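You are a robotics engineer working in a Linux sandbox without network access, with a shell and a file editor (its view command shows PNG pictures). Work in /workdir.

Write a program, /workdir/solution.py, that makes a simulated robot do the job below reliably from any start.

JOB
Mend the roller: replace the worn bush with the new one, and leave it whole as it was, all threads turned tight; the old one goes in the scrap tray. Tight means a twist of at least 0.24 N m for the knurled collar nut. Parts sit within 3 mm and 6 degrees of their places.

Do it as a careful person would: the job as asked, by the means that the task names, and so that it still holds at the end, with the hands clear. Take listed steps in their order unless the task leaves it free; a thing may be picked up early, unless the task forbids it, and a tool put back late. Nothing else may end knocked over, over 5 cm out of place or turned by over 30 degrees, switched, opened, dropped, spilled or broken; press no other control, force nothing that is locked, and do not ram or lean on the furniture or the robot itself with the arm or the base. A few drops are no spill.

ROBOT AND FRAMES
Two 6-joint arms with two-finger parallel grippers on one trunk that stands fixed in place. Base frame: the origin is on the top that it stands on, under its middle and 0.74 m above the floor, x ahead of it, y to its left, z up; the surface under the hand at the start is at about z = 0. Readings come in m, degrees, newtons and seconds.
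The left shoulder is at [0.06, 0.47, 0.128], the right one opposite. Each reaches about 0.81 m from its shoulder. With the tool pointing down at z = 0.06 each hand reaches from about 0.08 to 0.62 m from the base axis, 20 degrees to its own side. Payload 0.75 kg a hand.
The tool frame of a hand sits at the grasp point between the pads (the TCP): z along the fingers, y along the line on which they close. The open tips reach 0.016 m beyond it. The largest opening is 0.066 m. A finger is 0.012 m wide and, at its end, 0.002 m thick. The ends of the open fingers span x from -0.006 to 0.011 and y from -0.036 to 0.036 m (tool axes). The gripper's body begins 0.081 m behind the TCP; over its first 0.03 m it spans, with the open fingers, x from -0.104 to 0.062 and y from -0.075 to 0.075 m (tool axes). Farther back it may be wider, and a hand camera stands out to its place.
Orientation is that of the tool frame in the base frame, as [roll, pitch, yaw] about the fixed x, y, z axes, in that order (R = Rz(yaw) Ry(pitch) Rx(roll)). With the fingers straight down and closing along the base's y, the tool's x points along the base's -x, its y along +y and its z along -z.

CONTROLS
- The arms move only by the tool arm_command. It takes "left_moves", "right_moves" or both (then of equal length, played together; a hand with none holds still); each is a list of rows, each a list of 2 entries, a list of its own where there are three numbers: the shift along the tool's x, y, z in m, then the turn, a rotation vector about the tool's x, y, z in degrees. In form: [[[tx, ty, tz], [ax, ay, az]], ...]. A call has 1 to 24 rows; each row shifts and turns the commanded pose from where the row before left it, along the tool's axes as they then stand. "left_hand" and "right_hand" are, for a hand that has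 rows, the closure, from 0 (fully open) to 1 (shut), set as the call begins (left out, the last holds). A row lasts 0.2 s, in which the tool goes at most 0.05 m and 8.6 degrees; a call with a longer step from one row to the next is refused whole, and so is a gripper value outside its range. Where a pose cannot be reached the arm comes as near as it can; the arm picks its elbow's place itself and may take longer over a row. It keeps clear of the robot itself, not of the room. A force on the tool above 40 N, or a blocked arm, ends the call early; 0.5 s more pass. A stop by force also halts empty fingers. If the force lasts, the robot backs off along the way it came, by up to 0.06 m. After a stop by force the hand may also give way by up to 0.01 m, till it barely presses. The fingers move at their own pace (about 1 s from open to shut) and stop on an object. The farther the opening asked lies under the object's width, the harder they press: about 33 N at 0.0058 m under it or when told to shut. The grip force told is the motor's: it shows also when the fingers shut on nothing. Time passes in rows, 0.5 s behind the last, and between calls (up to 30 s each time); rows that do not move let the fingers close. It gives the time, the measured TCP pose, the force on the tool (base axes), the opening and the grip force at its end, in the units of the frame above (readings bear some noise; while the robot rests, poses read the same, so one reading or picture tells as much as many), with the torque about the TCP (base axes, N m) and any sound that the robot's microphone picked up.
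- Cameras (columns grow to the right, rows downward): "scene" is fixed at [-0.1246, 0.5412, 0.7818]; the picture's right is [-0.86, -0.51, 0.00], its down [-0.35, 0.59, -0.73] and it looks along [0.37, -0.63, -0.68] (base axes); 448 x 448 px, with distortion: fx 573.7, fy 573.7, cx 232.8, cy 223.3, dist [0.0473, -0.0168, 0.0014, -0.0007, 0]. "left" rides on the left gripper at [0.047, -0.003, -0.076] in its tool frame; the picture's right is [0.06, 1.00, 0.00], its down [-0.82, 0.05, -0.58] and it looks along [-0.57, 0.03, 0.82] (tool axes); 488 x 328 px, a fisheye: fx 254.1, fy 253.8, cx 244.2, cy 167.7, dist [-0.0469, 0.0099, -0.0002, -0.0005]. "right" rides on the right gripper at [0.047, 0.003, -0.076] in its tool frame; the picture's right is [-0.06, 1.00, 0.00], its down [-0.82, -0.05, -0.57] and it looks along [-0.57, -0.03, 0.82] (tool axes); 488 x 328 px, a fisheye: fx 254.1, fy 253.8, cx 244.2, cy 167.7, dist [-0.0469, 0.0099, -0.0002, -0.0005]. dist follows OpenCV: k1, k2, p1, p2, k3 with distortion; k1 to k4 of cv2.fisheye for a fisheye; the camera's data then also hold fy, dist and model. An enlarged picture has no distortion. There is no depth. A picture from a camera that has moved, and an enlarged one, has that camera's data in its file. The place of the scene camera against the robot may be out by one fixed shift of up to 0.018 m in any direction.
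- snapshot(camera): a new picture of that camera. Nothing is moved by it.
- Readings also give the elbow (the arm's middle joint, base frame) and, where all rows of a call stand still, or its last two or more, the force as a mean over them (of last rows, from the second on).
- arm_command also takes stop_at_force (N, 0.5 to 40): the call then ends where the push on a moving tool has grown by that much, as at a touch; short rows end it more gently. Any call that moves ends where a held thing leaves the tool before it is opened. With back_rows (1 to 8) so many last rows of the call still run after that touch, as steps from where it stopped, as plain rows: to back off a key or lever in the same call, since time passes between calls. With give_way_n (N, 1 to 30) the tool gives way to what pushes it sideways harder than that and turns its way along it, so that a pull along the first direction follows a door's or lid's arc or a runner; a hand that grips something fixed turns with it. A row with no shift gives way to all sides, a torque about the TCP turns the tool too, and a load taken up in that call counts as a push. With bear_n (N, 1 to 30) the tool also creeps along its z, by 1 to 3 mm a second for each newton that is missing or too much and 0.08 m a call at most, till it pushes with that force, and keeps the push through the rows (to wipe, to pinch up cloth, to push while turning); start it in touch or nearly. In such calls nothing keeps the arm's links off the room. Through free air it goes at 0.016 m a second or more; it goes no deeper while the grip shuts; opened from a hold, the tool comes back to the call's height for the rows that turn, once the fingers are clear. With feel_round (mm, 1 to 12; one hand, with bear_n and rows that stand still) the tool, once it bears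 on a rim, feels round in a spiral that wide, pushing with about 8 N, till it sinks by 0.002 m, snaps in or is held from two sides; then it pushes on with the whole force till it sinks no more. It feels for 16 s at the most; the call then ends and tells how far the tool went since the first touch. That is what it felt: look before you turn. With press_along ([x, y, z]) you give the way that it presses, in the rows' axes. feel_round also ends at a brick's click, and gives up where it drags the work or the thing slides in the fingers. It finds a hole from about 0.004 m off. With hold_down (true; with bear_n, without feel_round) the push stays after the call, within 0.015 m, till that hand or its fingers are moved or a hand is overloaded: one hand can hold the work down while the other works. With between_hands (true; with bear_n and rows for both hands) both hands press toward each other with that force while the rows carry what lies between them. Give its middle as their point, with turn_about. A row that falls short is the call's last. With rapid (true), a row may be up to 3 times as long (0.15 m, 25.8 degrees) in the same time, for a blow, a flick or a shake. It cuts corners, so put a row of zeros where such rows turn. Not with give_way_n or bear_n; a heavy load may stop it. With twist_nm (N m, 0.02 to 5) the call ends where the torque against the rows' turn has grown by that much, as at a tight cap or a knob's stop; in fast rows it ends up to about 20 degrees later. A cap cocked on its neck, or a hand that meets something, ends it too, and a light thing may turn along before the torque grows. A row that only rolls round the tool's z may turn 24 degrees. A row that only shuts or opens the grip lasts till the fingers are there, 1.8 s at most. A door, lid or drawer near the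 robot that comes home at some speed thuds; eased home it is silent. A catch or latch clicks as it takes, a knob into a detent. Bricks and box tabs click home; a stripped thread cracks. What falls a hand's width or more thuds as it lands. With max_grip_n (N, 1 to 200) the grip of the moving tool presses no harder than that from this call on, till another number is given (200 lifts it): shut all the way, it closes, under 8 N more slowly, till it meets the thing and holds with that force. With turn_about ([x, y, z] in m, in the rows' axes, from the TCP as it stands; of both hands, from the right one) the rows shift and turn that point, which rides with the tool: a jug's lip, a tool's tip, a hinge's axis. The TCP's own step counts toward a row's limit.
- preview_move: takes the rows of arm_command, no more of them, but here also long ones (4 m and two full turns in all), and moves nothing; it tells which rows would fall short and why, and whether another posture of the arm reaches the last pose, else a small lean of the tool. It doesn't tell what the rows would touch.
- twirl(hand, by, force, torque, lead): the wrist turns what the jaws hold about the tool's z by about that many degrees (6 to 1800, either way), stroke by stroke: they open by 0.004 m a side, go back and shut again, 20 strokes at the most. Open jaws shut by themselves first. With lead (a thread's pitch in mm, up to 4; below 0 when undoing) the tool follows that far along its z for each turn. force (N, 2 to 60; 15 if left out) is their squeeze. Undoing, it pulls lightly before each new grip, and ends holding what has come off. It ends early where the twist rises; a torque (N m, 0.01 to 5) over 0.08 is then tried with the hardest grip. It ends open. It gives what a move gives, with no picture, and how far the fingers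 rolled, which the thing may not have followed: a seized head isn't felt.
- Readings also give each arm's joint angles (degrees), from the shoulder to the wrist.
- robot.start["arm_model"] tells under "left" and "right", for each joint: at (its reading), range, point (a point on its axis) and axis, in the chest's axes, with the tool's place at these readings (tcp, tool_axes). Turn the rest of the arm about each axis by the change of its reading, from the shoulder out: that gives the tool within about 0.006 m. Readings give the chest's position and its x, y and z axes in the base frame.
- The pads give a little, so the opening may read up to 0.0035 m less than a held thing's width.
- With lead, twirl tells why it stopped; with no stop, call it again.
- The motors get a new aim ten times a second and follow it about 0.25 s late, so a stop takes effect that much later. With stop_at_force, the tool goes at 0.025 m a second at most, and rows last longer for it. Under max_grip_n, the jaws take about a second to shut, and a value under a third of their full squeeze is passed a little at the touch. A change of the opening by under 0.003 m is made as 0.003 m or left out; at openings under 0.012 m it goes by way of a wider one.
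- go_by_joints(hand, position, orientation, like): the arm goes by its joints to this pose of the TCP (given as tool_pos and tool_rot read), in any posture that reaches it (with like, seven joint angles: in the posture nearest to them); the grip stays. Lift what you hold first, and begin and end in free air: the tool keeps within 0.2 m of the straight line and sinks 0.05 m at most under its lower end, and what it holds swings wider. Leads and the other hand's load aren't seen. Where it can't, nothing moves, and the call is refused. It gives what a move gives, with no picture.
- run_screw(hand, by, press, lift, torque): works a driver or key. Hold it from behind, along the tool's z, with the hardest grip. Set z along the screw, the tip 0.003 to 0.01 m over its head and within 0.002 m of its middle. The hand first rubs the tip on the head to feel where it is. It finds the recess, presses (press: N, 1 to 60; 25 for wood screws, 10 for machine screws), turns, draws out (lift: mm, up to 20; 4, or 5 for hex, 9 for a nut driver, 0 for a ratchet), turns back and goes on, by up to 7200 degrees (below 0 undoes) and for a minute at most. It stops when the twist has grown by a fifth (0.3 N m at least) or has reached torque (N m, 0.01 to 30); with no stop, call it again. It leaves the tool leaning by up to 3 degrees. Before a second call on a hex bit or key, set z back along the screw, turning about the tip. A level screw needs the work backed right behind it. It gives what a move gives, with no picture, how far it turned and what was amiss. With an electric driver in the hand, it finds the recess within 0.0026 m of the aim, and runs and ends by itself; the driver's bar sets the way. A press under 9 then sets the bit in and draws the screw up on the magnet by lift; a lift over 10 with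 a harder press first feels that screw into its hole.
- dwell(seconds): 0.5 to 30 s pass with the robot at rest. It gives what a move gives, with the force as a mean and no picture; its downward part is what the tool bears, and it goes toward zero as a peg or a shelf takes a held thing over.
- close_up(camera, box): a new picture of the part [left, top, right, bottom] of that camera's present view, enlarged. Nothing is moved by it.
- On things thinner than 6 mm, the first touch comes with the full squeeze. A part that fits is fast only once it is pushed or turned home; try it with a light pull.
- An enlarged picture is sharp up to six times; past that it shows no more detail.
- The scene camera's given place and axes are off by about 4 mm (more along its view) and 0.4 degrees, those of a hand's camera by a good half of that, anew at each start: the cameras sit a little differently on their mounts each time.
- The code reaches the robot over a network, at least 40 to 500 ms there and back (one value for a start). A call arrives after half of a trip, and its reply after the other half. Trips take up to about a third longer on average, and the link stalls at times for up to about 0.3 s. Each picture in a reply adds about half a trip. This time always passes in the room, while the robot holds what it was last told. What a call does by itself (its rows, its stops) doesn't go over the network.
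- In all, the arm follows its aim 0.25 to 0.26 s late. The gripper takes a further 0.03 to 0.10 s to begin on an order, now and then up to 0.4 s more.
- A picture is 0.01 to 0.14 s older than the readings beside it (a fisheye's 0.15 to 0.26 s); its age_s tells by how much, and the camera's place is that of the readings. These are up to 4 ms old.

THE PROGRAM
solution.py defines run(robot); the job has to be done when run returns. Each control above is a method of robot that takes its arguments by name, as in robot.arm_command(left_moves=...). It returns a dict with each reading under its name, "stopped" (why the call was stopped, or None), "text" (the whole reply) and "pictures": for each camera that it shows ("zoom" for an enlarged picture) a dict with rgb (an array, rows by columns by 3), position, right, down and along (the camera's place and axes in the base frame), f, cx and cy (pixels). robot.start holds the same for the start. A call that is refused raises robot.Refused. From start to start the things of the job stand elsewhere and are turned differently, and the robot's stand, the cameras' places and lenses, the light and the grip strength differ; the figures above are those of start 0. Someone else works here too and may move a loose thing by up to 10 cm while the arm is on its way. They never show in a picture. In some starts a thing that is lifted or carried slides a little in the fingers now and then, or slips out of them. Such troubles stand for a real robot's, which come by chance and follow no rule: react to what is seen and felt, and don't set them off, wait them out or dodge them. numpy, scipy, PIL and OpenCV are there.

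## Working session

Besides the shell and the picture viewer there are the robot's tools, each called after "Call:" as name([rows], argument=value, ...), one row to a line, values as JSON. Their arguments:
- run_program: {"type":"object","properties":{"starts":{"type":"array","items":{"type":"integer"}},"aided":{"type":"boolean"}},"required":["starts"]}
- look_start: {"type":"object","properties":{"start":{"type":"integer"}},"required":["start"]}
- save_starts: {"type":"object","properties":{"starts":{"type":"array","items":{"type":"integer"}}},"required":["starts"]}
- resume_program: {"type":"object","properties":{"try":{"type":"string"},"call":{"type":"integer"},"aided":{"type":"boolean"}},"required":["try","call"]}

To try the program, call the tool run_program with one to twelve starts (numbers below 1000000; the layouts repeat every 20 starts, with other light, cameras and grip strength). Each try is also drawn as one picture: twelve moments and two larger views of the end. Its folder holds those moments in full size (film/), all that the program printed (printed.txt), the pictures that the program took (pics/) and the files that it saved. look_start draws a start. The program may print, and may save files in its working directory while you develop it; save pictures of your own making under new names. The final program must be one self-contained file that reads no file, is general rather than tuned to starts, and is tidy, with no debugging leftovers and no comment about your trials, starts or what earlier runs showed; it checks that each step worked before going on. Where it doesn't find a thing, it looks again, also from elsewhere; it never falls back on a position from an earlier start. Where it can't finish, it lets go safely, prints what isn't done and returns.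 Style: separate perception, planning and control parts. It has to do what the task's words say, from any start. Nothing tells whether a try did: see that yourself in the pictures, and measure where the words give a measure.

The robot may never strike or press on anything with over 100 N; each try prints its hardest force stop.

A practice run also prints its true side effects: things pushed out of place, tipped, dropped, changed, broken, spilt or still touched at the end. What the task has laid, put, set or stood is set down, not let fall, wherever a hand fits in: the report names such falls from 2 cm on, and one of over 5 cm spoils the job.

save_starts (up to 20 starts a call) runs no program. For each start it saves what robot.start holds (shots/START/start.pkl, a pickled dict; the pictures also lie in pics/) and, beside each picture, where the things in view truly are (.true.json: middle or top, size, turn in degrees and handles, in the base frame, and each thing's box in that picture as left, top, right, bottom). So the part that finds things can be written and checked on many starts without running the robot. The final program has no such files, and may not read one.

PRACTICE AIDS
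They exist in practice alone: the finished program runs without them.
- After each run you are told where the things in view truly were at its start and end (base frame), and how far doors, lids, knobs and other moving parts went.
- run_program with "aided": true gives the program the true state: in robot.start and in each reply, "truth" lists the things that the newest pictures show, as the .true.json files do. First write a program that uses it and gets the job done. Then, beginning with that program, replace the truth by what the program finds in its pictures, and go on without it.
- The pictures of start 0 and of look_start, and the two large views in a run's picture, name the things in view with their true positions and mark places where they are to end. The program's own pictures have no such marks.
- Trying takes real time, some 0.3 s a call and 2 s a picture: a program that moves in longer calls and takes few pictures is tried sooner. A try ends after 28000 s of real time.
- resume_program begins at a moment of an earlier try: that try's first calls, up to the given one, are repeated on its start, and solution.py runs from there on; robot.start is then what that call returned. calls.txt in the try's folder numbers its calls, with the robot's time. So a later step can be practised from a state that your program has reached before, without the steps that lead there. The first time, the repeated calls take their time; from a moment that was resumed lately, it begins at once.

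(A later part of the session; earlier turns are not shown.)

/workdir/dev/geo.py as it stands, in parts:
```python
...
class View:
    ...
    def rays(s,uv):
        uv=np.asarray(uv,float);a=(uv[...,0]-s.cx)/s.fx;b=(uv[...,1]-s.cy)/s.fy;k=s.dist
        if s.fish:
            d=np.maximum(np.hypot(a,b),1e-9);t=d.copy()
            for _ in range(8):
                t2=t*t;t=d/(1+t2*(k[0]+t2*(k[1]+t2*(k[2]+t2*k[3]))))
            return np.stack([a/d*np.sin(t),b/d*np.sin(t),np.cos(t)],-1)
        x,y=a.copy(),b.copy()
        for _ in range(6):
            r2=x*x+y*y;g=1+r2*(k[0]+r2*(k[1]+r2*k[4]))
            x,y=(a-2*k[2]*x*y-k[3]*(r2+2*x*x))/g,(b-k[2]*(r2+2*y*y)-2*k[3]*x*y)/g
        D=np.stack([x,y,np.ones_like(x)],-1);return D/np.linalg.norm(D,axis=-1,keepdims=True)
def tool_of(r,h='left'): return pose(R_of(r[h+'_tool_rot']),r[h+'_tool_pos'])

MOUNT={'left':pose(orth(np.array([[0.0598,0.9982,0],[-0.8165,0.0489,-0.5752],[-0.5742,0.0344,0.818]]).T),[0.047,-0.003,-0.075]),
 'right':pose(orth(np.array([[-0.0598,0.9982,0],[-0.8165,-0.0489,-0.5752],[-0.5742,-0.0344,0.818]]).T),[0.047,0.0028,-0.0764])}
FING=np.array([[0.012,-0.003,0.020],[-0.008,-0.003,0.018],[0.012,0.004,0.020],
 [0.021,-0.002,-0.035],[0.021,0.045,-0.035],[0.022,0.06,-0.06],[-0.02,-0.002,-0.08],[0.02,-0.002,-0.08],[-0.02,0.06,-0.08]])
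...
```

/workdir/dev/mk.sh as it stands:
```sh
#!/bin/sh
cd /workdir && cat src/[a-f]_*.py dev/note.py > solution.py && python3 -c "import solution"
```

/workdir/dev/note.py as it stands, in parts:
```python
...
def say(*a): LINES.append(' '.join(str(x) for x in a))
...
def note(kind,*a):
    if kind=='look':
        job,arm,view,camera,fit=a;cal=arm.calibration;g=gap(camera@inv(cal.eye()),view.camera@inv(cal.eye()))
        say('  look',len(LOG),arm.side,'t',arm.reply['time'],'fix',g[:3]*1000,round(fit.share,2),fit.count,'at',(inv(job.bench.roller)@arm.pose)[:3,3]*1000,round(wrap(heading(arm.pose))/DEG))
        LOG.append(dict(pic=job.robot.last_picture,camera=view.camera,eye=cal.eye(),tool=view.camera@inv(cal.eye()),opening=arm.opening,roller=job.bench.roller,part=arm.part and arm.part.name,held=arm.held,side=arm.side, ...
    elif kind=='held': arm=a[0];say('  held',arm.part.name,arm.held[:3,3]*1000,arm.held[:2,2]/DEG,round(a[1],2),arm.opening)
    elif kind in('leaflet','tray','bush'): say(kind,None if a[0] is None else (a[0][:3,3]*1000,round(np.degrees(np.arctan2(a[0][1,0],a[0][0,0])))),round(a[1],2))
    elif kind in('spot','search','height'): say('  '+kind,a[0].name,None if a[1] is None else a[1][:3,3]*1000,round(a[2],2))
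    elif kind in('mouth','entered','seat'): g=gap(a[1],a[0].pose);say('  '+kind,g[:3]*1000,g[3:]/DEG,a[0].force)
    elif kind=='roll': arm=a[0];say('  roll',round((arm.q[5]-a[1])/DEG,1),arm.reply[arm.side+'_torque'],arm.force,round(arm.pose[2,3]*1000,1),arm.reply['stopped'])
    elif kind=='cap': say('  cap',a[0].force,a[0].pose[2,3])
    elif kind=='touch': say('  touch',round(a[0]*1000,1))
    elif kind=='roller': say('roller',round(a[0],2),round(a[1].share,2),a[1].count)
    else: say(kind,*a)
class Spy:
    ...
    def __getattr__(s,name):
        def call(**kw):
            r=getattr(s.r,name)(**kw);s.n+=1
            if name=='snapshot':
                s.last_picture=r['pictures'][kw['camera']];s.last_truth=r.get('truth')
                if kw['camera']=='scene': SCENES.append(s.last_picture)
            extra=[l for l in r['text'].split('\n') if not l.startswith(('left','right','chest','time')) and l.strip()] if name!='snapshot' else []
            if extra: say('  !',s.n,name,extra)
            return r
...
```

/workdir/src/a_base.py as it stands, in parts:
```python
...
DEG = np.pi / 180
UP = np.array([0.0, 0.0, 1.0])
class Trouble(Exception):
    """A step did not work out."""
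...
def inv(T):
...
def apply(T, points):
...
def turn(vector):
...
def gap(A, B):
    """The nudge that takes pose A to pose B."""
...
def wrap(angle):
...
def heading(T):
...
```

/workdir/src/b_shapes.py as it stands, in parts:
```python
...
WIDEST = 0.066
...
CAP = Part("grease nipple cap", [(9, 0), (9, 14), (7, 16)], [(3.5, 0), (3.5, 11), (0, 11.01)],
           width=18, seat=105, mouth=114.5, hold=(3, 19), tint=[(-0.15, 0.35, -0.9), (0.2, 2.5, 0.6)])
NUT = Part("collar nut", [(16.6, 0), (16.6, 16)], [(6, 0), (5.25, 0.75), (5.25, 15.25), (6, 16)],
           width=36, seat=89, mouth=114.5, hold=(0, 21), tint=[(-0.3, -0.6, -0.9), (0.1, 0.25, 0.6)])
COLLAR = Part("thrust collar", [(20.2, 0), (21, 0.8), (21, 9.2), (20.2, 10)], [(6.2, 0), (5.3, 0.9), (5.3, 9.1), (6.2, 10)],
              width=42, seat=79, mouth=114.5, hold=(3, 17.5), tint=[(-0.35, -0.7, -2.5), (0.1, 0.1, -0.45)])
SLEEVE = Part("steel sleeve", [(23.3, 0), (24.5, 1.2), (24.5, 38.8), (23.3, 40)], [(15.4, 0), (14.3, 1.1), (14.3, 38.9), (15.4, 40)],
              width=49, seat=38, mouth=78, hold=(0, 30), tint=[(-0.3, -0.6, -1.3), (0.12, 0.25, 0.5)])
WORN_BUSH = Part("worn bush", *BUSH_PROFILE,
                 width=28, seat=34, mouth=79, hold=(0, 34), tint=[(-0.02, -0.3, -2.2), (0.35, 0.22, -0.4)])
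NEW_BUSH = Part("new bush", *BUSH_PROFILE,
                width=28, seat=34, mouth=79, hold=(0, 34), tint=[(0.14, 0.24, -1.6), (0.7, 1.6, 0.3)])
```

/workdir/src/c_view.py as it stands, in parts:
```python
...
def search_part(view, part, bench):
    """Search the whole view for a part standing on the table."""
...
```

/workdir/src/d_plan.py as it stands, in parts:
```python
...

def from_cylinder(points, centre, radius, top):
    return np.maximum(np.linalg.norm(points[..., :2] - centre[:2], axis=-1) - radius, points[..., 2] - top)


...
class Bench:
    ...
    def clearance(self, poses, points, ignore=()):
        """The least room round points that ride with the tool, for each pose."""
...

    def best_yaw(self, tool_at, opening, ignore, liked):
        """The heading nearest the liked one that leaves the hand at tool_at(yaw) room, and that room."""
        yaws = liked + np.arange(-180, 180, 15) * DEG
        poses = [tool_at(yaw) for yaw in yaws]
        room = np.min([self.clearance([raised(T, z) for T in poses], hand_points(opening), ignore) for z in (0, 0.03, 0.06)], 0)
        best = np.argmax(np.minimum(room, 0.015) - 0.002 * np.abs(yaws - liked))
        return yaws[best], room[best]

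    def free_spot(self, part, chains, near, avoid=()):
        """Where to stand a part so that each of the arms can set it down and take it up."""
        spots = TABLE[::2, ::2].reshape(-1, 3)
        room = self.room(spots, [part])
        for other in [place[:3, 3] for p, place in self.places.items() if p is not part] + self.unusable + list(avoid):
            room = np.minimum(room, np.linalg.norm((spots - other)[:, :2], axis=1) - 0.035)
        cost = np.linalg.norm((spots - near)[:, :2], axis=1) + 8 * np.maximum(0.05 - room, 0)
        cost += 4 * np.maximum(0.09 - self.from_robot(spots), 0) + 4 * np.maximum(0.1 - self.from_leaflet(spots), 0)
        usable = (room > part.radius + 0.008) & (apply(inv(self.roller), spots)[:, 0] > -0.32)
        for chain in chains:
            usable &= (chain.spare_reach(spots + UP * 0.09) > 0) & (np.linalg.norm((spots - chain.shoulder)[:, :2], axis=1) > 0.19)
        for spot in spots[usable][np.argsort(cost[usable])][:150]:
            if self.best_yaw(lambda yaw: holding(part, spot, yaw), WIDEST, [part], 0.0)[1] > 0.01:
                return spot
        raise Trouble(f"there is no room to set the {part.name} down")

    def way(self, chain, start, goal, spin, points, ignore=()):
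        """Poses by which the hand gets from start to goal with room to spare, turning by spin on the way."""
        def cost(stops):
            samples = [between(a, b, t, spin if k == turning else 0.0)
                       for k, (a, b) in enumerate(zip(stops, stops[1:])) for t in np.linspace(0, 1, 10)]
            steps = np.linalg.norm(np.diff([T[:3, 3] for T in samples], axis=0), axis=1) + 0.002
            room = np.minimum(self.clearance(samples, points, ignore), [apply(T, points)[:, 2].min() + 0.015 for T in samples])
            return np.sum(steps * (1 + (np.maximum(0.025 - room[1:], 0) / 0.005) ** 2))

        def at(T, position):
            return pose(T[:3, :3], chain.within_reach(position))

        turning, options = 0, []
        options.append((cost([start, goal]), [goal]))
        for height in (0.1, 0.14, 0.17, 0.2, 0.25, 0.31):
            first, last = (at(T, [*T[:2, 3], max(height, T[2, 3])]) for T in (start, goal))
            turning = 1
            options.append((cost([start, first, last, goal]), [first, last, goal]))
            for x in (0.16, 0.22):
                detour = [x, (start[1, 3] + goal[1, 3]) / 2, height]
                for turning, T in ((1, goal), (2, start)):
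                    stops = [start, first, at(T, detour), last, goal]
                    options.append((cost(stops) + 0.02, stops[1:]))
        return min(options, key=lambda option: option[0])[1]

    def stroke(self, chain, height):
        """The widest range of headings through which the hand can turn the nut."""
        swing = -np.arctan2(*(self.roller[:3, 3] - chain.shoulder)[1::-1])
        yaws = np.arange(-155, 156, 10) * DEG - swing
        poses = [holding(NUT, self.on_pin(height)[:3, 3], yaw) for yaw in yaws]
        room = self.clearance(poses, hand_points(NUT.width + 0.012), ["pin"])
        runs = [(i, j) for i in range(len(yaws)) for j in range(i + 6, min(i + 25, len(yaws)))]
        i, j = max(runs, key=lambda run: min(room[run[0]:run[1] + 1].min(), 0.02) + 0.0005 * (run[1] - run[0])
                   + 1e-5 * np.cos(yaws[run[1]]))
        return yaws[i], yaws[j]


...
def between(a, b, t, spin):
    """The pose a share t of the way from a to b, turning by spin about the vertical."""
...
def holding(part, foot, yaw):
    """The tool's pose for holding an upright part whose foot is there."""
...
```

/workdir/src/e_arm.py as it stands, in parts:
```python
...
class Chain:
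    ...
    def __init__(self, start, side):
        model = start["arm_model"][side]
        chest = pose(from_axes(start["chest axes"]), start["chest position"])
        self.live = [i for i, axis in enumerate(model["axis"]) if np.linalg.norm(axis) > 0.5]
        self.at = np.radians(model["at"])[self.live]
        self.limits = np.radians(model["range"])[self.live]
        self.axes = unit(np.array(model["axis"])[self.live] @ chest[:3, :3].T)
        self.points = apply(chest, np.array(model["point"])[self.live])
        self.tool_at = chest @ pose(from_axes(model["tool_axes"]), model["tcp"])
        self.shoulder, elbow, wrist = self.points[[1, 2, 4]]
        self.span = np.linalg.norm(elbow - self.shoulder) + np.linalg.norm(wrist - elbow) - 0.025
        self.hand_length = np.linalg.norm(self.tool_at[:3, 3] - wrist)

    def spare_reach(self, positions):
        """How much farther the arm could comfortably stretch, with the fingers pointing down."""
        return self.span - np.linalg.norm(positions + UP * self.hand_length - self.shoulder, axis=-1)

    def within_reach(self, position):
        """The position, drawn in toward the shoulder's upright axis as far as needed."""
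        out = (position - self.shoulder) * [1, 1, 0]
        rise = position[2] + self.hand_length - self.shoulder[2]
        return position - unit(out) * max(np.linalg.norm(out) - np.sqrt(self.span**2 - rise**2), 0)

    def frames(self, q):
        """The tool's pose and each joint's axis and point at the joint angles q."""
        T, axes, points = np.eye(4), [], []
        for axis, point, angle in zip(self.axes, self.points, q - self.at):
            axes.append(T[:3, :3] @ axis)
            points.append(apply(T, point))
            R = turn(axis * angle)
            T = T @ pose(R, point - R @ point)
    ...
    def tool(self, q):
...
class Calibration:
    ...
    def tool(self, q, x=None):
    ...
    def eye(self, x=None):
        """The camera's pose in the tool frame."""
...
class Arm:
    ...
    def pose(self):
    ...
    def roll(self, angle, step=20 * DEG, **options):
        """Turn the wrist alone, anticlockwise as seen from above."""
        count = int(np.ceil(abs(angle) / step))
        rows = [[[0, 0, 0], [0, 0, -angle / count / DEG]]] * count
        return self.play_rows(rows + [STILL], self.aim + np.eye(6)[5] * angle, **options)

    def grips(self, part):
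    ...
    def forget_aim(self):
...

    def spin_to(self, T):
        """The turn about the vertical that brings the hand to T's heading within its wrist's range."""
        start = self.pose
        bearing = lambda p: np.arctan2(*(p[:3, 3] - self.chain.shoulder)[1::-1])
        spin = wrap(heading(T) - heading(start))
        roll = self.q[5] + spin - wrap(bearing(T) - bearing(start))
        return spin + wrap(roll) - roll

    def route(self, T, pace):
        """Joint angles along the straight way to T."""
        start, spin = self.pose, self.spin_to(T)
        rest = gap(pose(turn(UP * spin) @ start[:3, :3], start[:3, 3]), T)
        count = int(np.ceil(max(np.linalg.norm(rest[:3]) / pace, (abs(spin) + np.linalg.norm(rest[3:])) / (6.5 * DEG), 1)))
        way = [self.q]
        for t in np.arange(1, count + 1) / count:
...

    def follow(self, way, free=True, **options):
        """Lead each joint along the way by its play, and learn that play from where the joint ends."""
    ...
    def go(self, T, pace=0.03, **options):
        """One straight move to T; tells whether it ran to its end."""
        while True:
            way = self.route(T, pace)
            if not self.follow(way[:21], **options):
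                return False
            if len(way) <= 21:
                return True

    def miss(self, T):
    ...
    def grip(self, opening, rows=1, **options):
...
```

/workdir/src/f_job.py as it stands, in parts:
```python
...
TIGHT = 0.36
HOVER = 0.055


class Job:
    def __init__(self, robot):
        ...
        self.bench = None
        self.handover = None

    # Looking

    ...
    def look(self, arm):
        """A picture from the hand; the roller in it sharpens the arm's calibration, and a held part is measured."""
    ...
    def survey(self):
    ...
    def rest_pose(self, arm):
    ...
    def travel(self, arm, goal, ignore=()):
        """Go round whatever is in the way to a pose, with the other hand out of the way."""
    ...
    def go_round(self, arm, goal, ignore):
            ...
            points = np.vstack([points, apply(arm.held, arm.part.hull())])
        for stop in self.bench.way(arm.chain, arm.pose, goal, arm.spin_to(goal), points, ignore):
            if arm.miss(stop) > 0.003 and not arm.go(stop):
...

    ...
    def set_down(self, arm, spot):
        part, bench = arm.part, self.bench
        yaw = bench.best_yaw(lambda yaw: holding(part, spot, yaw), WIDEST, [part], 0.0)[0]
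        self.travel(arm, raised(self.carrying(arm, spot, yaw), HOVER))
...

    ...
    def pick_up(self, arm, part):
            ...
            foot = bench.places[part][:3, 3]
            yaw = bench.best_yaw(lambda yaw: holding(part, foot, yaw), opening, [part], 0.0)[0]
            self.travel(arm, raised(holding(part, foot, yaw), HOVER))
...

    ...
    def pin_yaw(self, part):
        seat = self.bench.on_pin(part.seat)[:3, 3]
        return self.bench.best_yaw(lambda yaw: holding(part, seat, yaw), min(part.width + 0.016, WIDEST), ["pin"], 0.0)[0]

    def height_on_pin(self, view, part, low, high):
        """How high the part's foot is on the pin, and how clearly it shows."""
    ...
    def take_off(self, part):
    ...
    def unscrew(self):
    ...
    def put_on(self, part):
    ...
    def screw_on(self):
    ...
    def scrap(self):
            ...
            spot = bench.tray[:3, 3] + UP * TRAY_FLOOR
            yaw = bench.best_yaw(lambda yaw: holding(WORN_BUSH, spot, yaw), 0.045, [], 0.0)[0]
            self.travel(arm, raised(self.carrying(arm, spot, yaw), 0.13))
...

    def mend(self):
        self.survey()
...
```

```bash
cd /workdir && python3 - <<'EOF'
import re
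def sub(f,a,b,n=1):
    s=open(f).read(); assert s.count(a)>=1,(f,a); open(f,'w').write(s.replace(a,b) if n==0 else s.replace(a,b,n))
E='src/e_arm.py';D='src/d_plan.py';F='src/f_job.py'
sub(E,'''        self.hand_length = np.linalg.norm(self.tool_at[:3, 3] - wrist)
''','''        self.hand_length = np.linalg.norm(self.tool_at[:3, 3] - wrist)
        self.roll_sense = -np.sign(self.axes[5] @ self.tool_at[:3, 2])

    def bearing(self, position):
        return np.arctan2(*(position - self.shoulder)[1::-1])

    def roll(self, T):
        """How far the wrist is turned from the middle of its range, with the hand pointing down at T."""
        return wrap(heading(T) - self.bearing(T[:3, 3]))

    def spin(self, a, b):
        """The turn about the vertical that takes the hand from a to b within its wrist's range."""
        return self.roll(b) - self.roll(a) + wrap(self.bearing(b[:3, 3]) - self.bearing(a[:3, 3]))

    def moved(self, T, position):
        """The pose within reach that is nearest the position and has the wrist as it is at T."""
        position = self.within_reach(np.array(position))
        return pose(turn(UP * (self.bearing(position) - self.bearing(T[:3, 3]))) @ T[:3, :3], position)
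''')
s=open(E).read()
i=s.index('    def spin_to(self, T):');j=s.index('    def route(self, T, pace):')
open(E,'w').write(s[:i]+s[j:])
sub(E,'start, spin = self.pose, self.spin_to(T)','start = self.pose\n        spin = self.chain.spin(start, T)')
sub(E,'self.aim + np.eye(6)[5] * angle','self.aim + np.eye(6)[5] * angle * self.chain.roll_sense')
sub(E,'''        while True:
            way = self.route(T, pace)
            if not self.follow(way[:21], **options):
                return False
            if len(way) <= 21:
                return True
''','''        for _ in range(8):
            way = self.route(T, pace)
            if np.any((way[-1] < self.chain.limits[:, 0]) | (way[-1] > self.chain.limits[:, 1])):
                raise Trouble(f"a pose is out of the {self.side} arm's range")
            if not self.follow(way[:21], **options):
                return False
            if gap(self.pose, self.calibration.tool(way[:21][-1]))[:3] @ gap(self.pose, self.calibration.tool(way[:21][-1]))[:3] > 0.04**2:
                self.forget_aim()
                raise Trouble(f"the {self.side} arm did not follow")
            if len(way) <= 21:
                break
        return True
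''')
sub(E,'''            if gap(self.pose, self.calibration.tool(way[:21][-1]))[:3] @ gap(self.pose, self.calibration.tool(way[:21][-1]))[:3] > 0.04**2:''','''            if self.miss(self.calibration.tool(way[:21][-1])) > 0.06:''')
sub(D,'def best_yaw(self, tool_at, opening, ignore, liked):','def best_yaw(self, chain, tool_at, opening, ignore, liked=0.0):')
sub(D,'''        best = np.argmax(np.minimum(room, 0.015) - 0.002 * np.abs(yaws - liked))''','''        room[np.abs([chain.roll(T) for T in poses]) > MOST_ROLL] = -1
        best = np.argmax(np.minimum(room, 0.015) - 0.002 * np.abs(yaws - liked))''')
sub(D,'''            if self.best_yaw(lambda yaw: holding(part, spot, yaw), WIDEST, [part], 0.0)[1] > 0.01:''','''            if all(self.best_yaw(chain, lambda yaw: holding(part, spot, yaw), WIDEST, [part])[1] > 0.01 for chain in chains):''')
s=open(D).read()
i=s.index('    def way(self');j=s.index('    def stroke(')
s=s[:i]+'''    def way(self, chain, start, goal, points, ignore=()):
        """Poses by which the hand, with these points riding on it, gets from start to goal with room to spare."""
        def cost(stops):
            samples = [between(a, b, t, chain.spin(a, b)) for a, b in zip([start] + stops, stops) for t in np.linspace(0, 1, 10)]
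            steps = np.linalg.norm(np.diff([T[:3, 3] for T in samples], axis=0), axis=1) + 0.002
            room = np.minimum(self.clearance(samples, points, ignore), [apply(T, points)[:, 2].min() + 0.015 for T in samples])
            return np.sum(steps * (1 + (np.maximum(0.025 - room[1:], 0) / 0.005) ** 2))

        options = [[goal]]
        for height in (0.1, 0.14, 0.17, 0.2, 0.25, 0.31):
            first, last = (chain.moved(T, [*T[:2, 3], max(height, T[2, 3])]) for T in (start, goal))
            options.append([first, last, goal])
            options += [[first, chain.moved(T, [x, (start[1, 3] + goal[1, 3]) / 2, height]), last, goal]
                        for x in (0.16, 0.22) for T in (start, goal)]
        return min(options, key=cost)

'''+s[j:]
s=s.replace('''        swing = -np.arctan2(*(self.roller[:3, 3] - chain.shoulder)[1::-1])
        yaws = np.arange(-155, 156, 10) * DEG - swing
''','''        yaws = np.arange(-155, 156, 10) * DEG + chain.bearing(self.roller[:3, 3])
''').replace('def from_cylinder(','MOST_ROLL = 157 * DEG\n\n\ndef from_cylinder(',1)
open(D,'w').write(s)
sub(F,'arm.pose, goal, arm.spin_to(goal), points','arm.pose, goal, points')
sub(F,'bench.best_yaw(lambda yaw: holding(part, spot, yaw), WIDEST, [part], 0.0)','bench.best_yaw(arm.chain, lambda yaw: holding(part, spot, yaw), WIDEST, [part])')
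sub(F,'bench.best_yaw(lambda yaw: holding(part, foot, yaw), opening, [part], 0.0)','bench.best_yaw(arm.chain, lambda yaw: holding(part, foot, yaw), opening, [part])')
sub(F,'self.bench.best_yaw(lambda yaw: holding(part, seat, yaw), min(part.width + 0.016, WIDEST), ["pin"], 0.0)','self.bench.best_yaw(self.left.chain, lambda yaw: holding(part, seat, yaw), min(part.width + 0.016, WIDEST), ["pin"])')
sub(F,'bench.best_yaw(lambda yaw: holding(WORN_BUSH, spot, yaw), 0.045, [], 0.0)','bench.best_yaw(arm.chain, lambda yaw: holding(WORN_BUSH, spot, yaw), 0.045, [])')
EOF
dev/mk.sh
```

```text
(no output)
```

Call:
run_program(starts=[0], aided=true)

```text
start 0: the program ran to its end; ended at 296 s after 169 calls; force stops 0; side effects: none; picture: runs/015_start0/film.png
truly, at the start (base frame, m): new bush middle [0.161, 0.047, 0.022], turned -64.0 degrees; steel sleeve middle [0.29, 0.15, 0.058], turned -90.0 degrees; thrust collar middle [0.29, 0.15, 0.084], turned -90.0 degrees; knurled collar nut middle [0.29, 0.15, 0.097], turned -90.0 degrees; grease nipple cap middle [0.29, 0.15, 0.113], turned -90.0 degrees; scrap tray top [0.31, -0.2, 0.004], turned -93.0 degrees; scrap tray middle [0.31, -0.2, 0.018], turned -93.0 degrees; roller leaflet middle [0.515, 0.05, 0.133], turned -90.0 degrees
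truly, at the end (base frame, m): new bush middle [0.161, 0.047, 0.022], turned -64.0 degrees; steel sleeve middle [0.29, 0.15, 0.058], turned -104.0 degrees; thrust collar middle [0.138, 0.29, 0.005], turned -90.0 degrees; knurled collar nut middle [0.118, 0.12, 0.008], turned 104.0 degrees; grease nipple cap middle [0.134, 0.208, 0.008], turned -63.0 degrees; worn bush middle [0.29, 0.15, 0.056], turned -90.0 degrees; scrap tray top [0.31, -0.2, 0.004], turned -93.0 degrees; roller leaflet middle [0.515, 0.05, 0.133], turned -90.0 degrees; scrap tray middle [0.31, -0.2, 0.018], turned -93.0 degrees
FAILED Slip('the steel sleeve slipped from the left hand')
cpu 12 pics 29
```

```bash
cd /workdir && grep -v "^  look" runs/015_start0/notes.txt | grep -v '^  File\|^    ' | tail -22 | cut -c1-260; grep -A12 "take_off steel" runs/014_start0/notes.txt | cut -c1-200
```

```text
  height collar nut [304.5 149.3  94. ] 0.67
  height collar nut [304.5 149.3  95. ] 0.7
  height collar nut [304.5 149.3  95.5] 0.74
  height collar nut [304.5 149.3  96.5] 0.76
  height collar nut [304.5 149.3  97.5] 0.75
  height collar nut [304.5 149.3  98.5] 0.73
  held collar nut [ 0.7 -0.  18.7] [ 0.6 -0. ] 0.67 0.034
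set_down left [130. 120.   0.] call 118
  held collar nut [ 2.2 -0.1 16.6] [ 1.1 -0. ] 0.48 0.034
  touch 3.7
  spot collar nut [130.6 118.8   0.5] 0.74
take_off thrust collar call 129
  held thrust collar [ 2.9  0.  17.7] [-0.5 -0. ] 0.78 0.0413
set_down left [150. 290.   0.] call 143
  held thrust collar [ 2.9  0.  17.6] [-0. -0.] 0.84 0.0413
  touch -0.6
  spot thrust collar [152.2 288.7  -0.2] 0.88
take_off steel sleeve call 155
  ! 169 arm_command ['stopped in row 18 (left hand): the held thing left the tool; the commanded pose is now the measured one']
Traceback (most recent call last):
<run_path>.Slip: the steel sleeve slipped from the left hand

take_off steel sleeve call 158
  look 27 left t 276.4 fix [ 0.6 -0.6  0. ] 0.84 150 at [  0.8   1.1 146.1] -45
  look 28 left t 286.1 fix [-0.1 -0.7  0.2] 0.77 54 at [-1.1 -0.7 69.1] -45
  held steel sleeve [-0.3  0.1 31.4] [-0.1  0.1] 0.82 0.0482
  look 29 left t 298.8 fix [0.4 0.1 0. ] 0.86 106 at [ -0.5  -0.1 152.9] -45
set_down left [ 70. 250.   0.] call 173
  held steel sleeve [-0.2  0.1 31.2] [-0.  0.] 0.76 0.0482
  look 30 left t 308.3 fix [-0.8  0.1 -0.5] 0.95 61 at [-235.5   99.5   55.2] 0
  touch -0.6
  look 31 left t 318.5 fix [-0.4  0.   0.3] 0.86 91 at [-236.8   97.    85.3] 0
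  spot steel sleeve [ 69.3 247.7   0.4] 0.73
take_off worn bush call 185
  look 32 left t 322.6 fix [0.5 0.1 0.1] 0.79 123 at [ -0.5   1.9 143.9] 0
```

View /workdir/runs/015_start0/film.png

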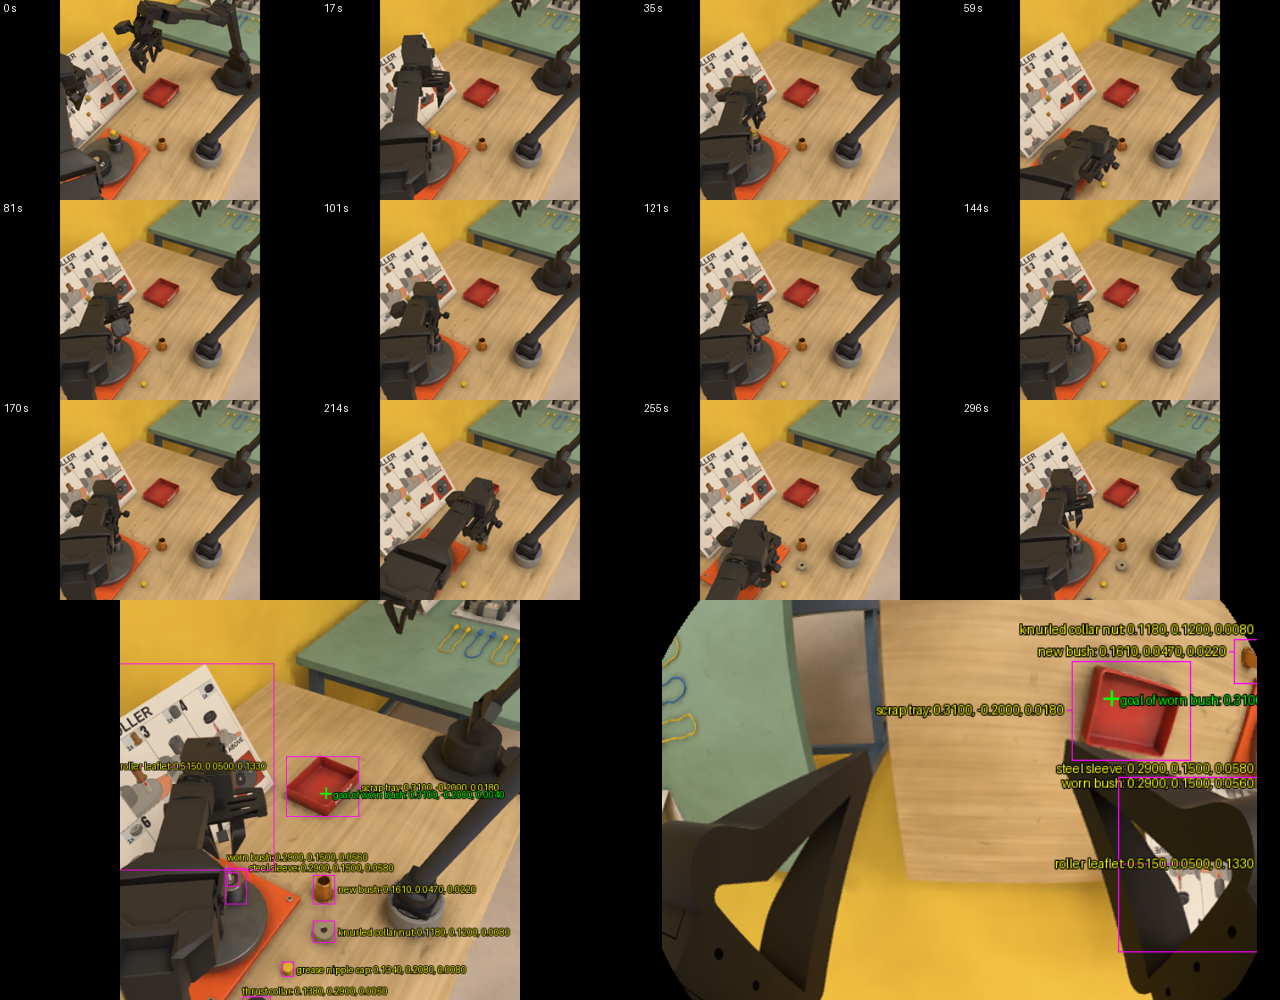

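```bash
cd /workdir && tail -8 runs/015_start0/calls.txt; grep -A4 "take_off steel" runs/015_start0/notes.txt | cut -c1-200; ls runs/015_start0/film runs/015_start0/pics | tail -32 | tr '\n' ' '
```

```text
162 283.7 s arm_command
163 285.3 s arm_command
164 285.4 s snapshot
165 287.1 s arm_command
166 288.7 s arm_command
167 290.3 s arm_command
168 292.1 s arm_command
169 295.9 s arm_command
take_off steel sleeve call 155
  look 27 left t 273.7 fix [ 0.4 -0.4  0.1] 0.87 156 at [ -1.3  -2.1 146.1] -45
  look 28 left t 285.3 fix [-0.  -0.7  0. ] 0.75 54 at [ 0.2 -1.3 68.1] -45
  ! 169 arm_command ['stopped in row 18 (left hand): the held thing left the tool; the commanded pose is now the measured one']
Traceback (most recent call last):
093_left.json 093_left.png 102_left.json 102_left.png 110_left.json 110_left.png 116_left.json 116_left.png 122_left.json 122_left.png 134_left.json 134_left.png 145_left.json 145_left.png 151_left.json 151_left.png 158_left.json 158_left.png 160_left.json 160_left.png 169_left.json 169_left.png 173_left.json 173_left.png 179_left.json 179_left.png 187_left.json 187_left.png 189_left.json 189_left.png 197_left.json 197_left.png 
```

```bash
cd /workdir && python3 - <<'EOF'
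F='src/f_job.py'
s=open(F).read()
i=s.index('    def mend(self):')
s=s[:i]+'''    # The order of work

    def arm_for(self, position, liked):
        """The liked arm if it reaches there, or else the one that reaches best."""
        spare = lambda arm: arm.chain.spare_reach(position * [1, 1, 0] + UP * 0.09)
        return liked if spare(liked) > 0 else max(self.arms, key=spare)

    def deliver(self, arm):
        """Take the held part to where it is wanted next."""
        part, bench = arm.part, self.bench
        if part is WORN_BUSH and arm is self.right:
            self.scrap()
        elif part is WORN_BUSH or arm is self.right:
            self.set_down(arm, bench.free_spot(part, [a.chain for a in self.arms], self.handover))
        elif WORN_BUSH in bench.stack:
            self.set_down(arm, bench.free_spot(part, [arm.chain], bench.roller[:3, 3] + [-0.1, 0.06, 0], [self.handover]))
        elif part is NUT:
            self.screw_on()
        else:
            self.put_on(part)

    def advance(self):
        """Do the next step; tells whether there was one."""
        bench = self.bench
        holder = next((arm for arm in self.arms if arm.part is not None), None)
        if self.lost:
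            self.find(self.lost[0])
        elif holder is not None:
            self.deliver(holder)
        elif WORN_BUSH in bench.stack:
            self.unscrew() if bench.stack[-1] is NUT else self.take_off(bench.stack[-1])
        elif WORN_BUSH in bench.places:
            self.pick_up(self.arm_for(bench.places[WORN_BUSH][:3, 3], self.right), WORN_BUSH)
        elif len(bench.stack) < len(MENDED):
            part = MENDED[len(bench.stack)]
            self.pick_up(self.arm_for(bench.places[part][:3, 3], self.left), part)
        else:
            return False
        return True

    def find(self, part):
        bench, arm = self.bench, self.left
        view = self.look(arm)
        height, score = self.height_on_pin(view, part, part.seat - 0.002, part.seat + 0.002)
        if score > 0.55:
            bench.stack.append(part)
        else:
            place, score = search_part(view, part, bench)
            note("search", part, place, score)
            if score < 0.5:
                raise RuntimeError("lost")
            bench.places[part] = place
        self.lost.remove(part)

    def recover(self):
        """Get the hands clear, and strike a part that has left the fingers off the books."""
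        for arm in self.arms:
            if arm.part is not None and not arm.grips(arm.part):
                part, arm.part = arm.part, None
                note("slip", self, arm, part)
                self.lost.append(part)
                if part in self.bench.stack:
                    self.bench.stack.remove(part)
            if arm.part is None:
                arm.grip(WIDEST)
            if arm.pose[2, 3] < 0.15:
                arm.go(arm.chain.moved(arm.pose, [*arm.pose[:2, 3], 0.16]), pace=0.01)

    def mend(self):
        self.survey()
        for _ in range(5):
            try:
                while self.advance():
                    pass
                break
            except Trouble as trouble:
                print(trouble)
                note("TROUBLE", trouble)
                self.recover()
        self.travel(self.left, self.rest_pose(self.left))


def run(robot):
    Job(robot).mend()
'''
s=s.replace("        self.handover = None\n","        self.handover = None\n        self.lost = []\n").replace("HOVER = 0.055\n","HOVER = 0.055\nMENDED = [NEW_BUSH, SLEEVE, COLLAR, NUT, CAP]\n")
open(F,'w').write(s)
s=open('dev/note.py').read()
s=s.replace("    elif kind=='cap':","""    elif kind=='slip':
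        job,arm,part=a;r=job.robot.snapshot(camera=arm.side);job.robot.dwell(seconds=1.5);r2=job.robot.snapshot(camera='scene')
        f=lambda r:[(x['centre'],x.get('tilt')) for x in r.get('truth',[]) if x['name'].endswith(part.name)][:1]
        m='SLIP %s t %s tool %s opening %s truth %s %s'%(part.name,arm.reply['time'],(inv(job.bench.roller)@arm.pose)[:3,3]*1000,arm.opening,f(r),f(r2));say(m);print(m)
    elif kind=='cap':""")
open('dev/note.py','w').write(s)
EOF
dev/mk.sh
```

```text
(no output)
```

Call:
run_program(starts=[0], aided=true)

```text
start 0: the program ran to its end; ended at 867 s after 494 calls; force stops 1, the hardest at 40 N; side effects: none; picture: runs/016_start0/film.png
truly, at the start (base frame, m): new bush middle [0.161, 0.047, 0.022], turned -64.0 degrees; steel sleeve middle [0.29, 0.15, 0.058], turned -90.0 degrees; thrust collar middle [0.29, 0.15, 0.084], turned -90.0 degrees; knurled collar nut middle [0.29, 0.15, 0.097], turned -90.0 degrees; grease nipple cap middle [0.29, 0.15, 0.113], turned -90.0 degrees; scrap tray top [0.31, -0.2, 0.004], turned -93.0 degrees; scrap tray middle [0.31, -0.2, 0.018], turned -93.0 degrees; roller leaflet middle [0.515, 0.05, 0.133], turned -90.0 degrees
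truly, at the end (base frame, m): steel sleeve middle [0.29, 0.151, 0.058], turned -91.0 degrees; thrust collar middle [0.29, 0.15, 0.084], turned -90.0 degrees; knurled collar nut middle [0.29, 0.15, 0.097], turned 106.0 degrees; grease nipple cap middle [0.29, 0.15, 0.113], turned -90.0 degrees; worn bush middle [0.315, -0.204, 0.026], turned -57.0 degrees; scrap tray top [0.31, -0.2, 0.004], turned -93.0 degrees; scrap tray middle [0.31, -0.2, 0.018], turned -93.0 degrees
the worn bush slipped from the right hand
SLIP worn bush t 418.8 tool [  14.1 -269.   137. ] opening 0.0 truth [([0.295, -0.034, 0.022], 0)] [([0.295, -0.034, 0.022], 0)]
the collar nut sticks on the pin
cpu 44 pics 82
```

```bash
cd /workdir && grep -v "^  look" runs/016_start0/notes.txt | sed -n '/take_off worn/,$p' | cut -c1-170 | head -150
```

```text
take_off worn bush call 183
  held worn bush [ 0.2 -0.  34.2] [-0.1  0.1] 0.76 0.0274
set_down left [300.  30.   0.] call 197
  held worn bush [-0.1 -0.  34.4] [-0.   0.2] 0.79 0.0274
  touch -0.2
  spot worn bush [299.9  28.8   0. ] 0.79
pick_up right worn bush call 210
  spot worn bush [300.2  28.4   0.8] 0.79
scrap call 231
  ! 232 arm_command ['stopped in row 7 (right hand): the held thing left the tool; the commanded pose is now the measured one']
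TROUBLE the worn bush slipped from the right hand
recover call 232
SLIP worn bush t 418.8 tool [  14.1 -269.   137. ] opening 0.0 truth [([0.295, -0.034, 0.022], 0)] [([0.295, -0.034, 0.022], 0)]
find worn bush call 238
  height worn bush [304.5 149.2  34.5] 0.08
  search worn bush [309.9 -34.2   0.1] 0.7
pick_up right worn bush call 239
  spot worn bush [310.  -35.5   1.1] 0.75
scrap call 246
  held worn bush [-0.1 -0.  34. ] [-0.4  0.1] 0.76 0.0271
tray (array([ 325., -210.,    0.]), 90) 0.83
  touch 0.5
pick_up left new bush call 256
  spot new bush [174.8  45.6   0.2] 0.79
put_on new bush call 266
  held new bush [-0.5  0.1 34.8] [0.2 0.1] 0.77 0.0271
  held new bush [-0.2 -0.  34.4] [0.2 0.1] 0.79 0.0271
  mouth [0.1 0.2 0.1] [-0.1 -0.  -0.1] [ 0.7 -0.1 -1. ]
  entered [ 0.1 -0.3 -0.8] [0.1 0.1 0.4] [ 1.7 -0.1 -0.8]
  seat [ 0.1 -0.1  0.5] [0.2 0.2 0.2] [-1.3  2.2  6.9]
  held new bush [-0.5 -0.3 35.2] [0.1 0.4] 0.67 0.0271
  height new bush [304.5 149.2  35. ] 0.6
pick_up left steel sleeve call 282
  spot steel sleeve [ 67.9 249.4   0.8] 0.73
put_on steel sleeve call 289
  held steel sleeve [-1.2  0.2 30. ] [ 0.1 -0.1] 0.85 0.0482
  held steel sleeve [-1.2  0.2 30. ] [ 0.1 -0.1] 0.83 0.0482
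  mouth [ 0.2 -0.2  0.2] [-0.   0.1  0.2] [ 1.  -2.1 -3.5]
  entered [ 0.5 -0.3  1.2] [-0.4 -0.2  0.1] [ 0.2 -2.2 -4.5]
  seat [ 0.1 -0.4  0. ] [-0.2 -0.3  0. ] [-1.7  2.4 -4.7]
  held steel sleeve [-0.5  0.3 29.7] [-2.2 -0. ] 0.66 0.0479
  height steel sleeve [304.5 149.2  38. ] 0.59
pick_up left thrust collar call 308
  spot thrust collar [151.  290.2  -0.3] 0.87
put_on thrust collar call 315
  held thrust collar [ 2.7  0.1 17.5] [-0.   0.1] 0.77 0.0413
  held thrust collar [ 2.9  0.1 17.4] [-0.8  0.1] 0.79 0.0413
  mouth [0.2 0.1 0.2] [0.  0.1 0. ] [-1.   0.8 -1.9]
  entered [ 0.3 -0.4 -1.2] [ 0.1 -0.1 -0.1] [ 0.3  1.5 -1.8]
  seat [ 0.6  0.5 -0.1] [ 0.  -0.1 -0.2] [0.2 0.6 6.2]
  held thrust collar [ 3.   0.  17.4] [-1.3  0.2] 0.57 0.0413
  height thrust collar [304.5 149.2  80. ] 0.65
pick_up left collar nut call 331
  spot collar nut [130.9 120.6   1. ] 0.69
screw_on call 338
  held collar nut [ 1.4  0.  19.6] [ 0.5 -0.1] 0.62 0.034
  held collar nut [ 1.2  0.  19.8] [ 0.6 -0.1] 0.66 0.034
  mouth [-0.2 -0.5 -0.1] [-0.1  0.  -0.1] [ 1.1 -1.9 -0.9]
  entered [ 0.4  1.4 -0.2] [0.1 0.2 0.4] [-0.1 -0.8 -0.6]
  seat [-0.3  0.1  3. ] [-0.4  0.2  0.2] [-1.2  1.9 13. ]
  seat [-0.3  0.2  2.9] [-0.5 -0.1  0.2] [-2.7  2.6 15.4]
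  seat [-0.3  0.2  2.9] [-0.7 -0.3  0.2] [-5.2  5.9 12.5]
  held collar nut [ 1.8 -0.  20.2] [ 1.9 -0.1] 0.63 0.0343
TROUBLE the collar nut sticks on the pin
recover call 355
screw_on call 357
  held collar nut [ 2.   0.1 24. ] [ 2.6 -0.1] 0.62 0.034
  held collar nut [ 2.4  0.1 23.8] [ 0.7 -0.1] 0.68 0.034
  mouth [ 0.  -0.5 -0.1] [-0.1  0.1  0. ] [-0.5  1.2 -1.3]
  entered [ 0.3 -0.6  0.2] [-0.2  0.1  0. ] [ 0.3 -1.4  0.2]
  ! 368 arm_command ['stops so far: 1, the hardest at 40 N', 'stopped in row 4 (left hand): the force on the tool passed its limit at 40 N (the readings are from after th
  seat [-1.  -0.1  3.6] [ 0.2  0.2 -0.1] [-1.1  0.6 -5. ]
  ! 369 arm_command ['stops so far: 1, the hardest at 40 N']
  seat [-0.7 -0.3  3.3] [-0.5 -0.1  0. ] [-3.6  3.6 16.6]
  ! 370 arm_command ['stops so far: 1, the hardest at 40 N']
  seat [-0.8 -0.2  2.7] [-0.8 -0.1  0. ] [-4.6  5.8 18. ]
  held collar nut [ 2.1  0.1 24.1] [ 1.5 -0. ] 0.65 0.034
  ! 372 arm_command ['stops so far: 1, the hardest at 40 N']
  ! 373 arm_command ['stops so far: 1, the hardest at 40 N']
  roll -119.4 [-0.14, 0.2, 0.07] [-1.2 -3.   0.5] 124.3 None
  ! 374 arm_command ['stops so far: 1, the hardest at 40 N']
  roll -239.4 [0.07, 0.14, 0.06] [-5.9  5.2  7.1] 123.2 None
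  ! 375 arm_command ['stops so far: 1, the hardest at 40 N']
  ! 376 arm_command ['stops so far: 1, the hardest at 40 N']
  height collar nut [304.5 149.2  98. ] 0.6
  ! 378 arm_command ['stops so far: 1, the hardest at 40 N']
  ! 379 arm_command ['stops so far: 1, the hardest at 40 N']
  ! 380 arm_command ['stops so far: 1, the hardest at 40 N']
  ! 381 arm_command ['stops so far: 1, the hardest at 40 N']
  ! 382 arm_command ['stops so far: 1, the hardest at 40 N']
  ! 383 arm_command ['stops so far: 1, the hardest at 40 N']
  ! 384 arm_command ['stops so far: 1, the hardest at 40 N']
  roll -119.1 [0.13, 0.4, 0.02] [-0.1  0.   8.1] 118.7 None
  ! 385 arm_command ['stops so far: 1, the hardest at 40 N']
  roll -239.0 [0.22, 0.18, 0.07] [-0.2 -0.6  4.9] 117.8 None
  ! 386 arm_command ['stops so far: 1, the hardest at 40 N']
  ! 387 arm_command ['stops so far: 1, the hardest at 40 N']
  height collar nut [304.5 149.2  96.5] 0.66
  ! 389 arm_command ['stops so far: 1, the hardest at 40 N']
  ! 390 arm_command ['stops so far: 1, the hardest at 40 N']
  ! 391 arm_command ['stops so far: 1, the hardest at 40 N']
  ! 392 arm_command ['stops so far: 1, the hardest at 40 N']
  ! 393 arm_command ['stops so far: 1, the hardest at 40 N']
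  roll -119.6 [-0.15, -0.16, 0.03] [-2.5  2.4 -0.7] 117.1 None
  ! 394 arm_command ['stops so far: 1, the hardest at 40 N']
  roll -239.5 [0.01, 0.0, 0.01] [-0.2 -1.3  0. ] 116.4 None
  ! 395 arm_command ['stops so far: 1, the hardest at 40 N']
  ! 396 arm_command ['stops so far: 1, the hardest at 40 N']
  height collar nut [304.5 149.2  96. ] 0.66
  ! 398 arm_command ['stops so far: 1, the hardest at 40 N']
  ! 399 arm_command ['stops so far: 1, the hardest at 40 N']
  ! 400 arm_command ['stops so far: 1, the hardest at 40 N']
  roll -119.2 [0.05, 0.2, 0.06] [2.6 0.2 0.8] 115.7 None
  ! 401 arm_command ['stops so far: 1, the hardest at 40 N']
  roll -239.5 [0.04, 0.09, 0.01] [-0.6  0.1  1.2] 115.1 None
  ! 402 arm_command ['stops so far: 1, the hardest at 40 N']
  ! 403 arm_command ['stops so far: 1, the hardest at 40 N']
  height collar nut [304.5 149.2  95. ] 0.67
  ! 405 arm_command ['stops so far: 1, the hardest at 40 N']
  ! 406 arm_command ['stops so far: 1, the hardest at 40 N']
  ! 407 arm_command ['stops so far: 1, the hardest at 40 N']
  ! 408 arm_command ['stops so far: 1, the hardest at 40 N']
  ! 409 arm_command ['stops so far: 1, the hardest at 40 N']
  roll -119.5 [0.01, -0.09, 0.03] [0.  0.9 2.3] 115.7 None
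  ! 410 arm_command ['stops so far: 1, the hardest at 40 N']
  roll -239.6 [-0.01, -0.01, 0.05] [ 3.  -4.1  0.6] 115.2 None
  ! 411 arm_command ['stops so far: 1, the hardest at 40 N']
  ! 412 arm_command ['stops so far: 1, the hardest at 40 N']
  height collar nut [304.5 149.2  94.5] 0.62
  ! 414 arm_command ['stops so far: 1, the hardest at 40 N']
  ! 415 arm_command ['stops so far: 1, the hardest at 40 N']
  ! 416 arm_command ['stops so far: 1, the hardest at 40 N']
  ! 417 arm_command ['stops so far: 1, the hardest at 40 N']
  roll -119.7 [0.02, -0.09, 0.05] [ 0.5 -1.7  7.5] 114.9 None
  ! 418 arm_command ['stops so far: 1, the hardest at 40 N']
  roll -239.8 [-0.06, 0.06, 0.06] [-0.5 -0.6  4.1] 114.2 None
  ! 419 arm_command ['stops so far: 1, the hardest at 40 N']
  ! 420 arm_command ['stops so far: 1, the hardest at 40 N']
  height collar nut [304.5 149.2  93.5] 0.62
  ! 422 arm_command ['stops so far: 1, the hardest at 40 N']
  ! 423 arm_command ['stops so far: 1, the hardest at 40 N']
  ! 424 arm_command ['stops so far: 1, the hardest at 40 N']
  ! 425 arm_command ['stops so far: 1, the hardest at 40 N']
  ! 426 arm_command ['stops so far: 1, the hardest at 40 N']
  roll -119.7 [0.06, -0.15, 0.01] [ 2.6 -0.8  6.8] 113.9 None
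  ! 427 arm_command ['stops so far: 1, the hardest at 40 N']
  roll -239.8 [0.0, 0.17, 0.05] [1.  0.3 4.7] 113.4 None
  ! 428 arm_command ['stops so far: 1, the hardest at 40 N']
  ! 429 arm_command ['stops so far: 1, the hardest at 40 N']
  height collar nut [304.5 149.2  92. ] 0.57
```

```bash
cd /workdir && sed -i "s/if not l.startswith(('left','right','chest','time'))/if not l.startswith(('left','right','chest','time','stops so far'))/" dev/note.py; grep -v "^  look\|40 N'\]$" runs/016_start0/notes.txt | tail -32 | cut -c1-250; grep -A14 "^screw_on" runs/016_start0/notes.txt | grep look; grep -A5 "^scrap call 231" -B4 runs/016_start0/notes.txt | cut -c1-200; sed -n '226,234p' runs/016_start0/calls.txt
```

```text
  roll -119.7 [0.02, -0.09, 0.05] [ 0.5 -1.7  7.5] 114.9 None
  roll -239.8 [-0.06, 0.06, 0.06] [-0.5 -0.6  4.1] 114.2 None
  height collar nut [304.5 149.2  93.5] 0.62
  roll -119.7 [0.06, -0.15, 0.01] [ 2.6 -0.8  6.8] 113.9 None
  roll -239.8 [0.0, 0.17, 0.05] [1.  0.3 4.7] 113.4 None
  height collar nut [304.5 149.2  92. ] 0.57
  roll -119.4 [0.12, 0.01, 0.03] [0.3 0.6 3.9] 112.1 None
  roll -239.4 [-0.05, 0.22, 0.04] [ 2.4 -2.7  3.9] 111.6 None
  height collar nut [304.5 149.2  91. ] 0.6
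  roll -119.6 [0.0, -0.18, 0.04] [-0.6  0.9  4.9] 111.5 None
  roll -239.6 [-0.05, 0.24, 0.05] [ 1.4 -0.2  4.3] 111.0 None
  height collar nut [304.5 149.2  90. ] 0.6
  ! 451 arm_command ['stops so far: 1, the hardest at 40 N', 'stopped in row 6 (left hand): the torque grew by the amount asked; the commanded pose is now the measured one']
  roll -27.4 [0.07, -0.08, -0.22] [ 0.3 -0.1 -0.1] 110.2 stopped in row 6 (left hand): the torque grew by the amount asked; the commanded pose is now the measured one
  roll -27.2 [-0.01, -0.11, 0.2] [-0.5  0.9 -1.8] 110.2 None
  roll -28.6 [-0.14, -0.1, 0.19] [-1.3  0.8 -0.5] 110.3 None
  roll -30.5 [-0.12, -0.08, 0.3] [ 0.  -1.4 -1.7] 110.2 None
  roll -32.3 [0.09, 0.07, 0.34] [ 1.2 -1.1  0.4] 110.2 None
  roll -34.2 [-0.02, -0.17, 0.41] [-1.6  0.4  0.5] 110.2 None
  height collar nut [304.5 149.2  90. ] 0.6
pick_up left grease nipple cap call 460
  spot grease nipple cap [147.4 207.9  -0.1] 0.83
put_on grease nipple cap call 471
  held grease nipple cap [ 3.2  0.1 17.9] [-0.1 -0.1] 0.57 0.0172
  held grease nipple cap [ 3.1  0.1 18.5] [-0.6 -0.1] 0.57 0.0172
  mouth [ 0.1 -0.3 -0. ] [-0.  -0.1  0. ] [-1.1  1.5 -0.8]
  entered [ 0.  -0.2  0.2] [-0.  -0.1 -0. ] [0.9 0.  0.6]
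  seat [ 0.1 -0.4  1.3] [-0.1 -0.2 -0. ] [0.6 0.8 8.2]
  seat [-0.2  0.   0.4] [-0.2 -0.3 -0. ] [-2.7  4.4  6.2]
  held grease nipple cap [ 3.2  0.1 17.9] [ 0.  -0.1] 0.61 0.0172
  cap [-1.8  1.4 13.3] 0.12363451815294751
  height grease nipple cap [304.5 149.2 106. ] 0.8
  look 61 left t 612.4 fix [-0.1  0.1  0.1] 0.82 131 at [  0.2  -1.8 156.2] 32
  look 62 left t 616.0 fix [0.1 0.2 0.1] 0.81 127 at [  1.3   1.6 138.4] 32
  look 63 left t 632.9 fix [-0.1  0.1  0.2] 0.74 111 at [  0.8   1.  120.9] 32
  look 64 left t 638.5 fix [ 0.3 -0.3 -0.1] 0.8 133 at [  3.9   1.6 155.9] 33
  look 65 left t 642.1 fix [-0.3  0.1  0. ] 0.76 132 at [  1.1   2.3 142.7] 32
  look 66 left t 657.1 fix [0.2 0.1 0. ] 0.73 114 at [  1.7   1.4 124.4] 32
  look 39 right t 385.8 fix [-1.3  0.6  0.3] 0.7 51 at [ -55.1 -140.   202.4] -60
  look 40 right t 394.3 fix [-0.7  1.6  0.6] 0.76 156 at [  -9.9 -139.3  161.2] 90
  look 41 right t 399.5 fix [-0.8  0.5 -0.5] 0.62 26 at [  -7.5 -118.8   86.4] 0
  spot worn bush [300.2  28.4   0.8] 0.79
scrap call 231
  ! 232 arm_command ['stopped in row 7 (right hand): the held thing left the tool; the commanded pose is now the measured one']
TROUBLE the worn bush slipped from the right hand
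recover call 232
SLIP worn bush t 418.8 tool [  14.1 -269.   137. ] opening 0.0 truth [([0.295, -0.034, 0.022], 0)] [([0.295, -0.034, 0.022], 0)]
find worn bush call 238
226 406.3 s arm_command
227 407.9 s arm_command
228 410.6 s arm_command
229 412.2 s arm_command
230 413.4 s arm_command
231 415.5 s arm_command
232 418.8 s arm_command
233 419.6 s arm_command
234 419.6 s snapshot
```

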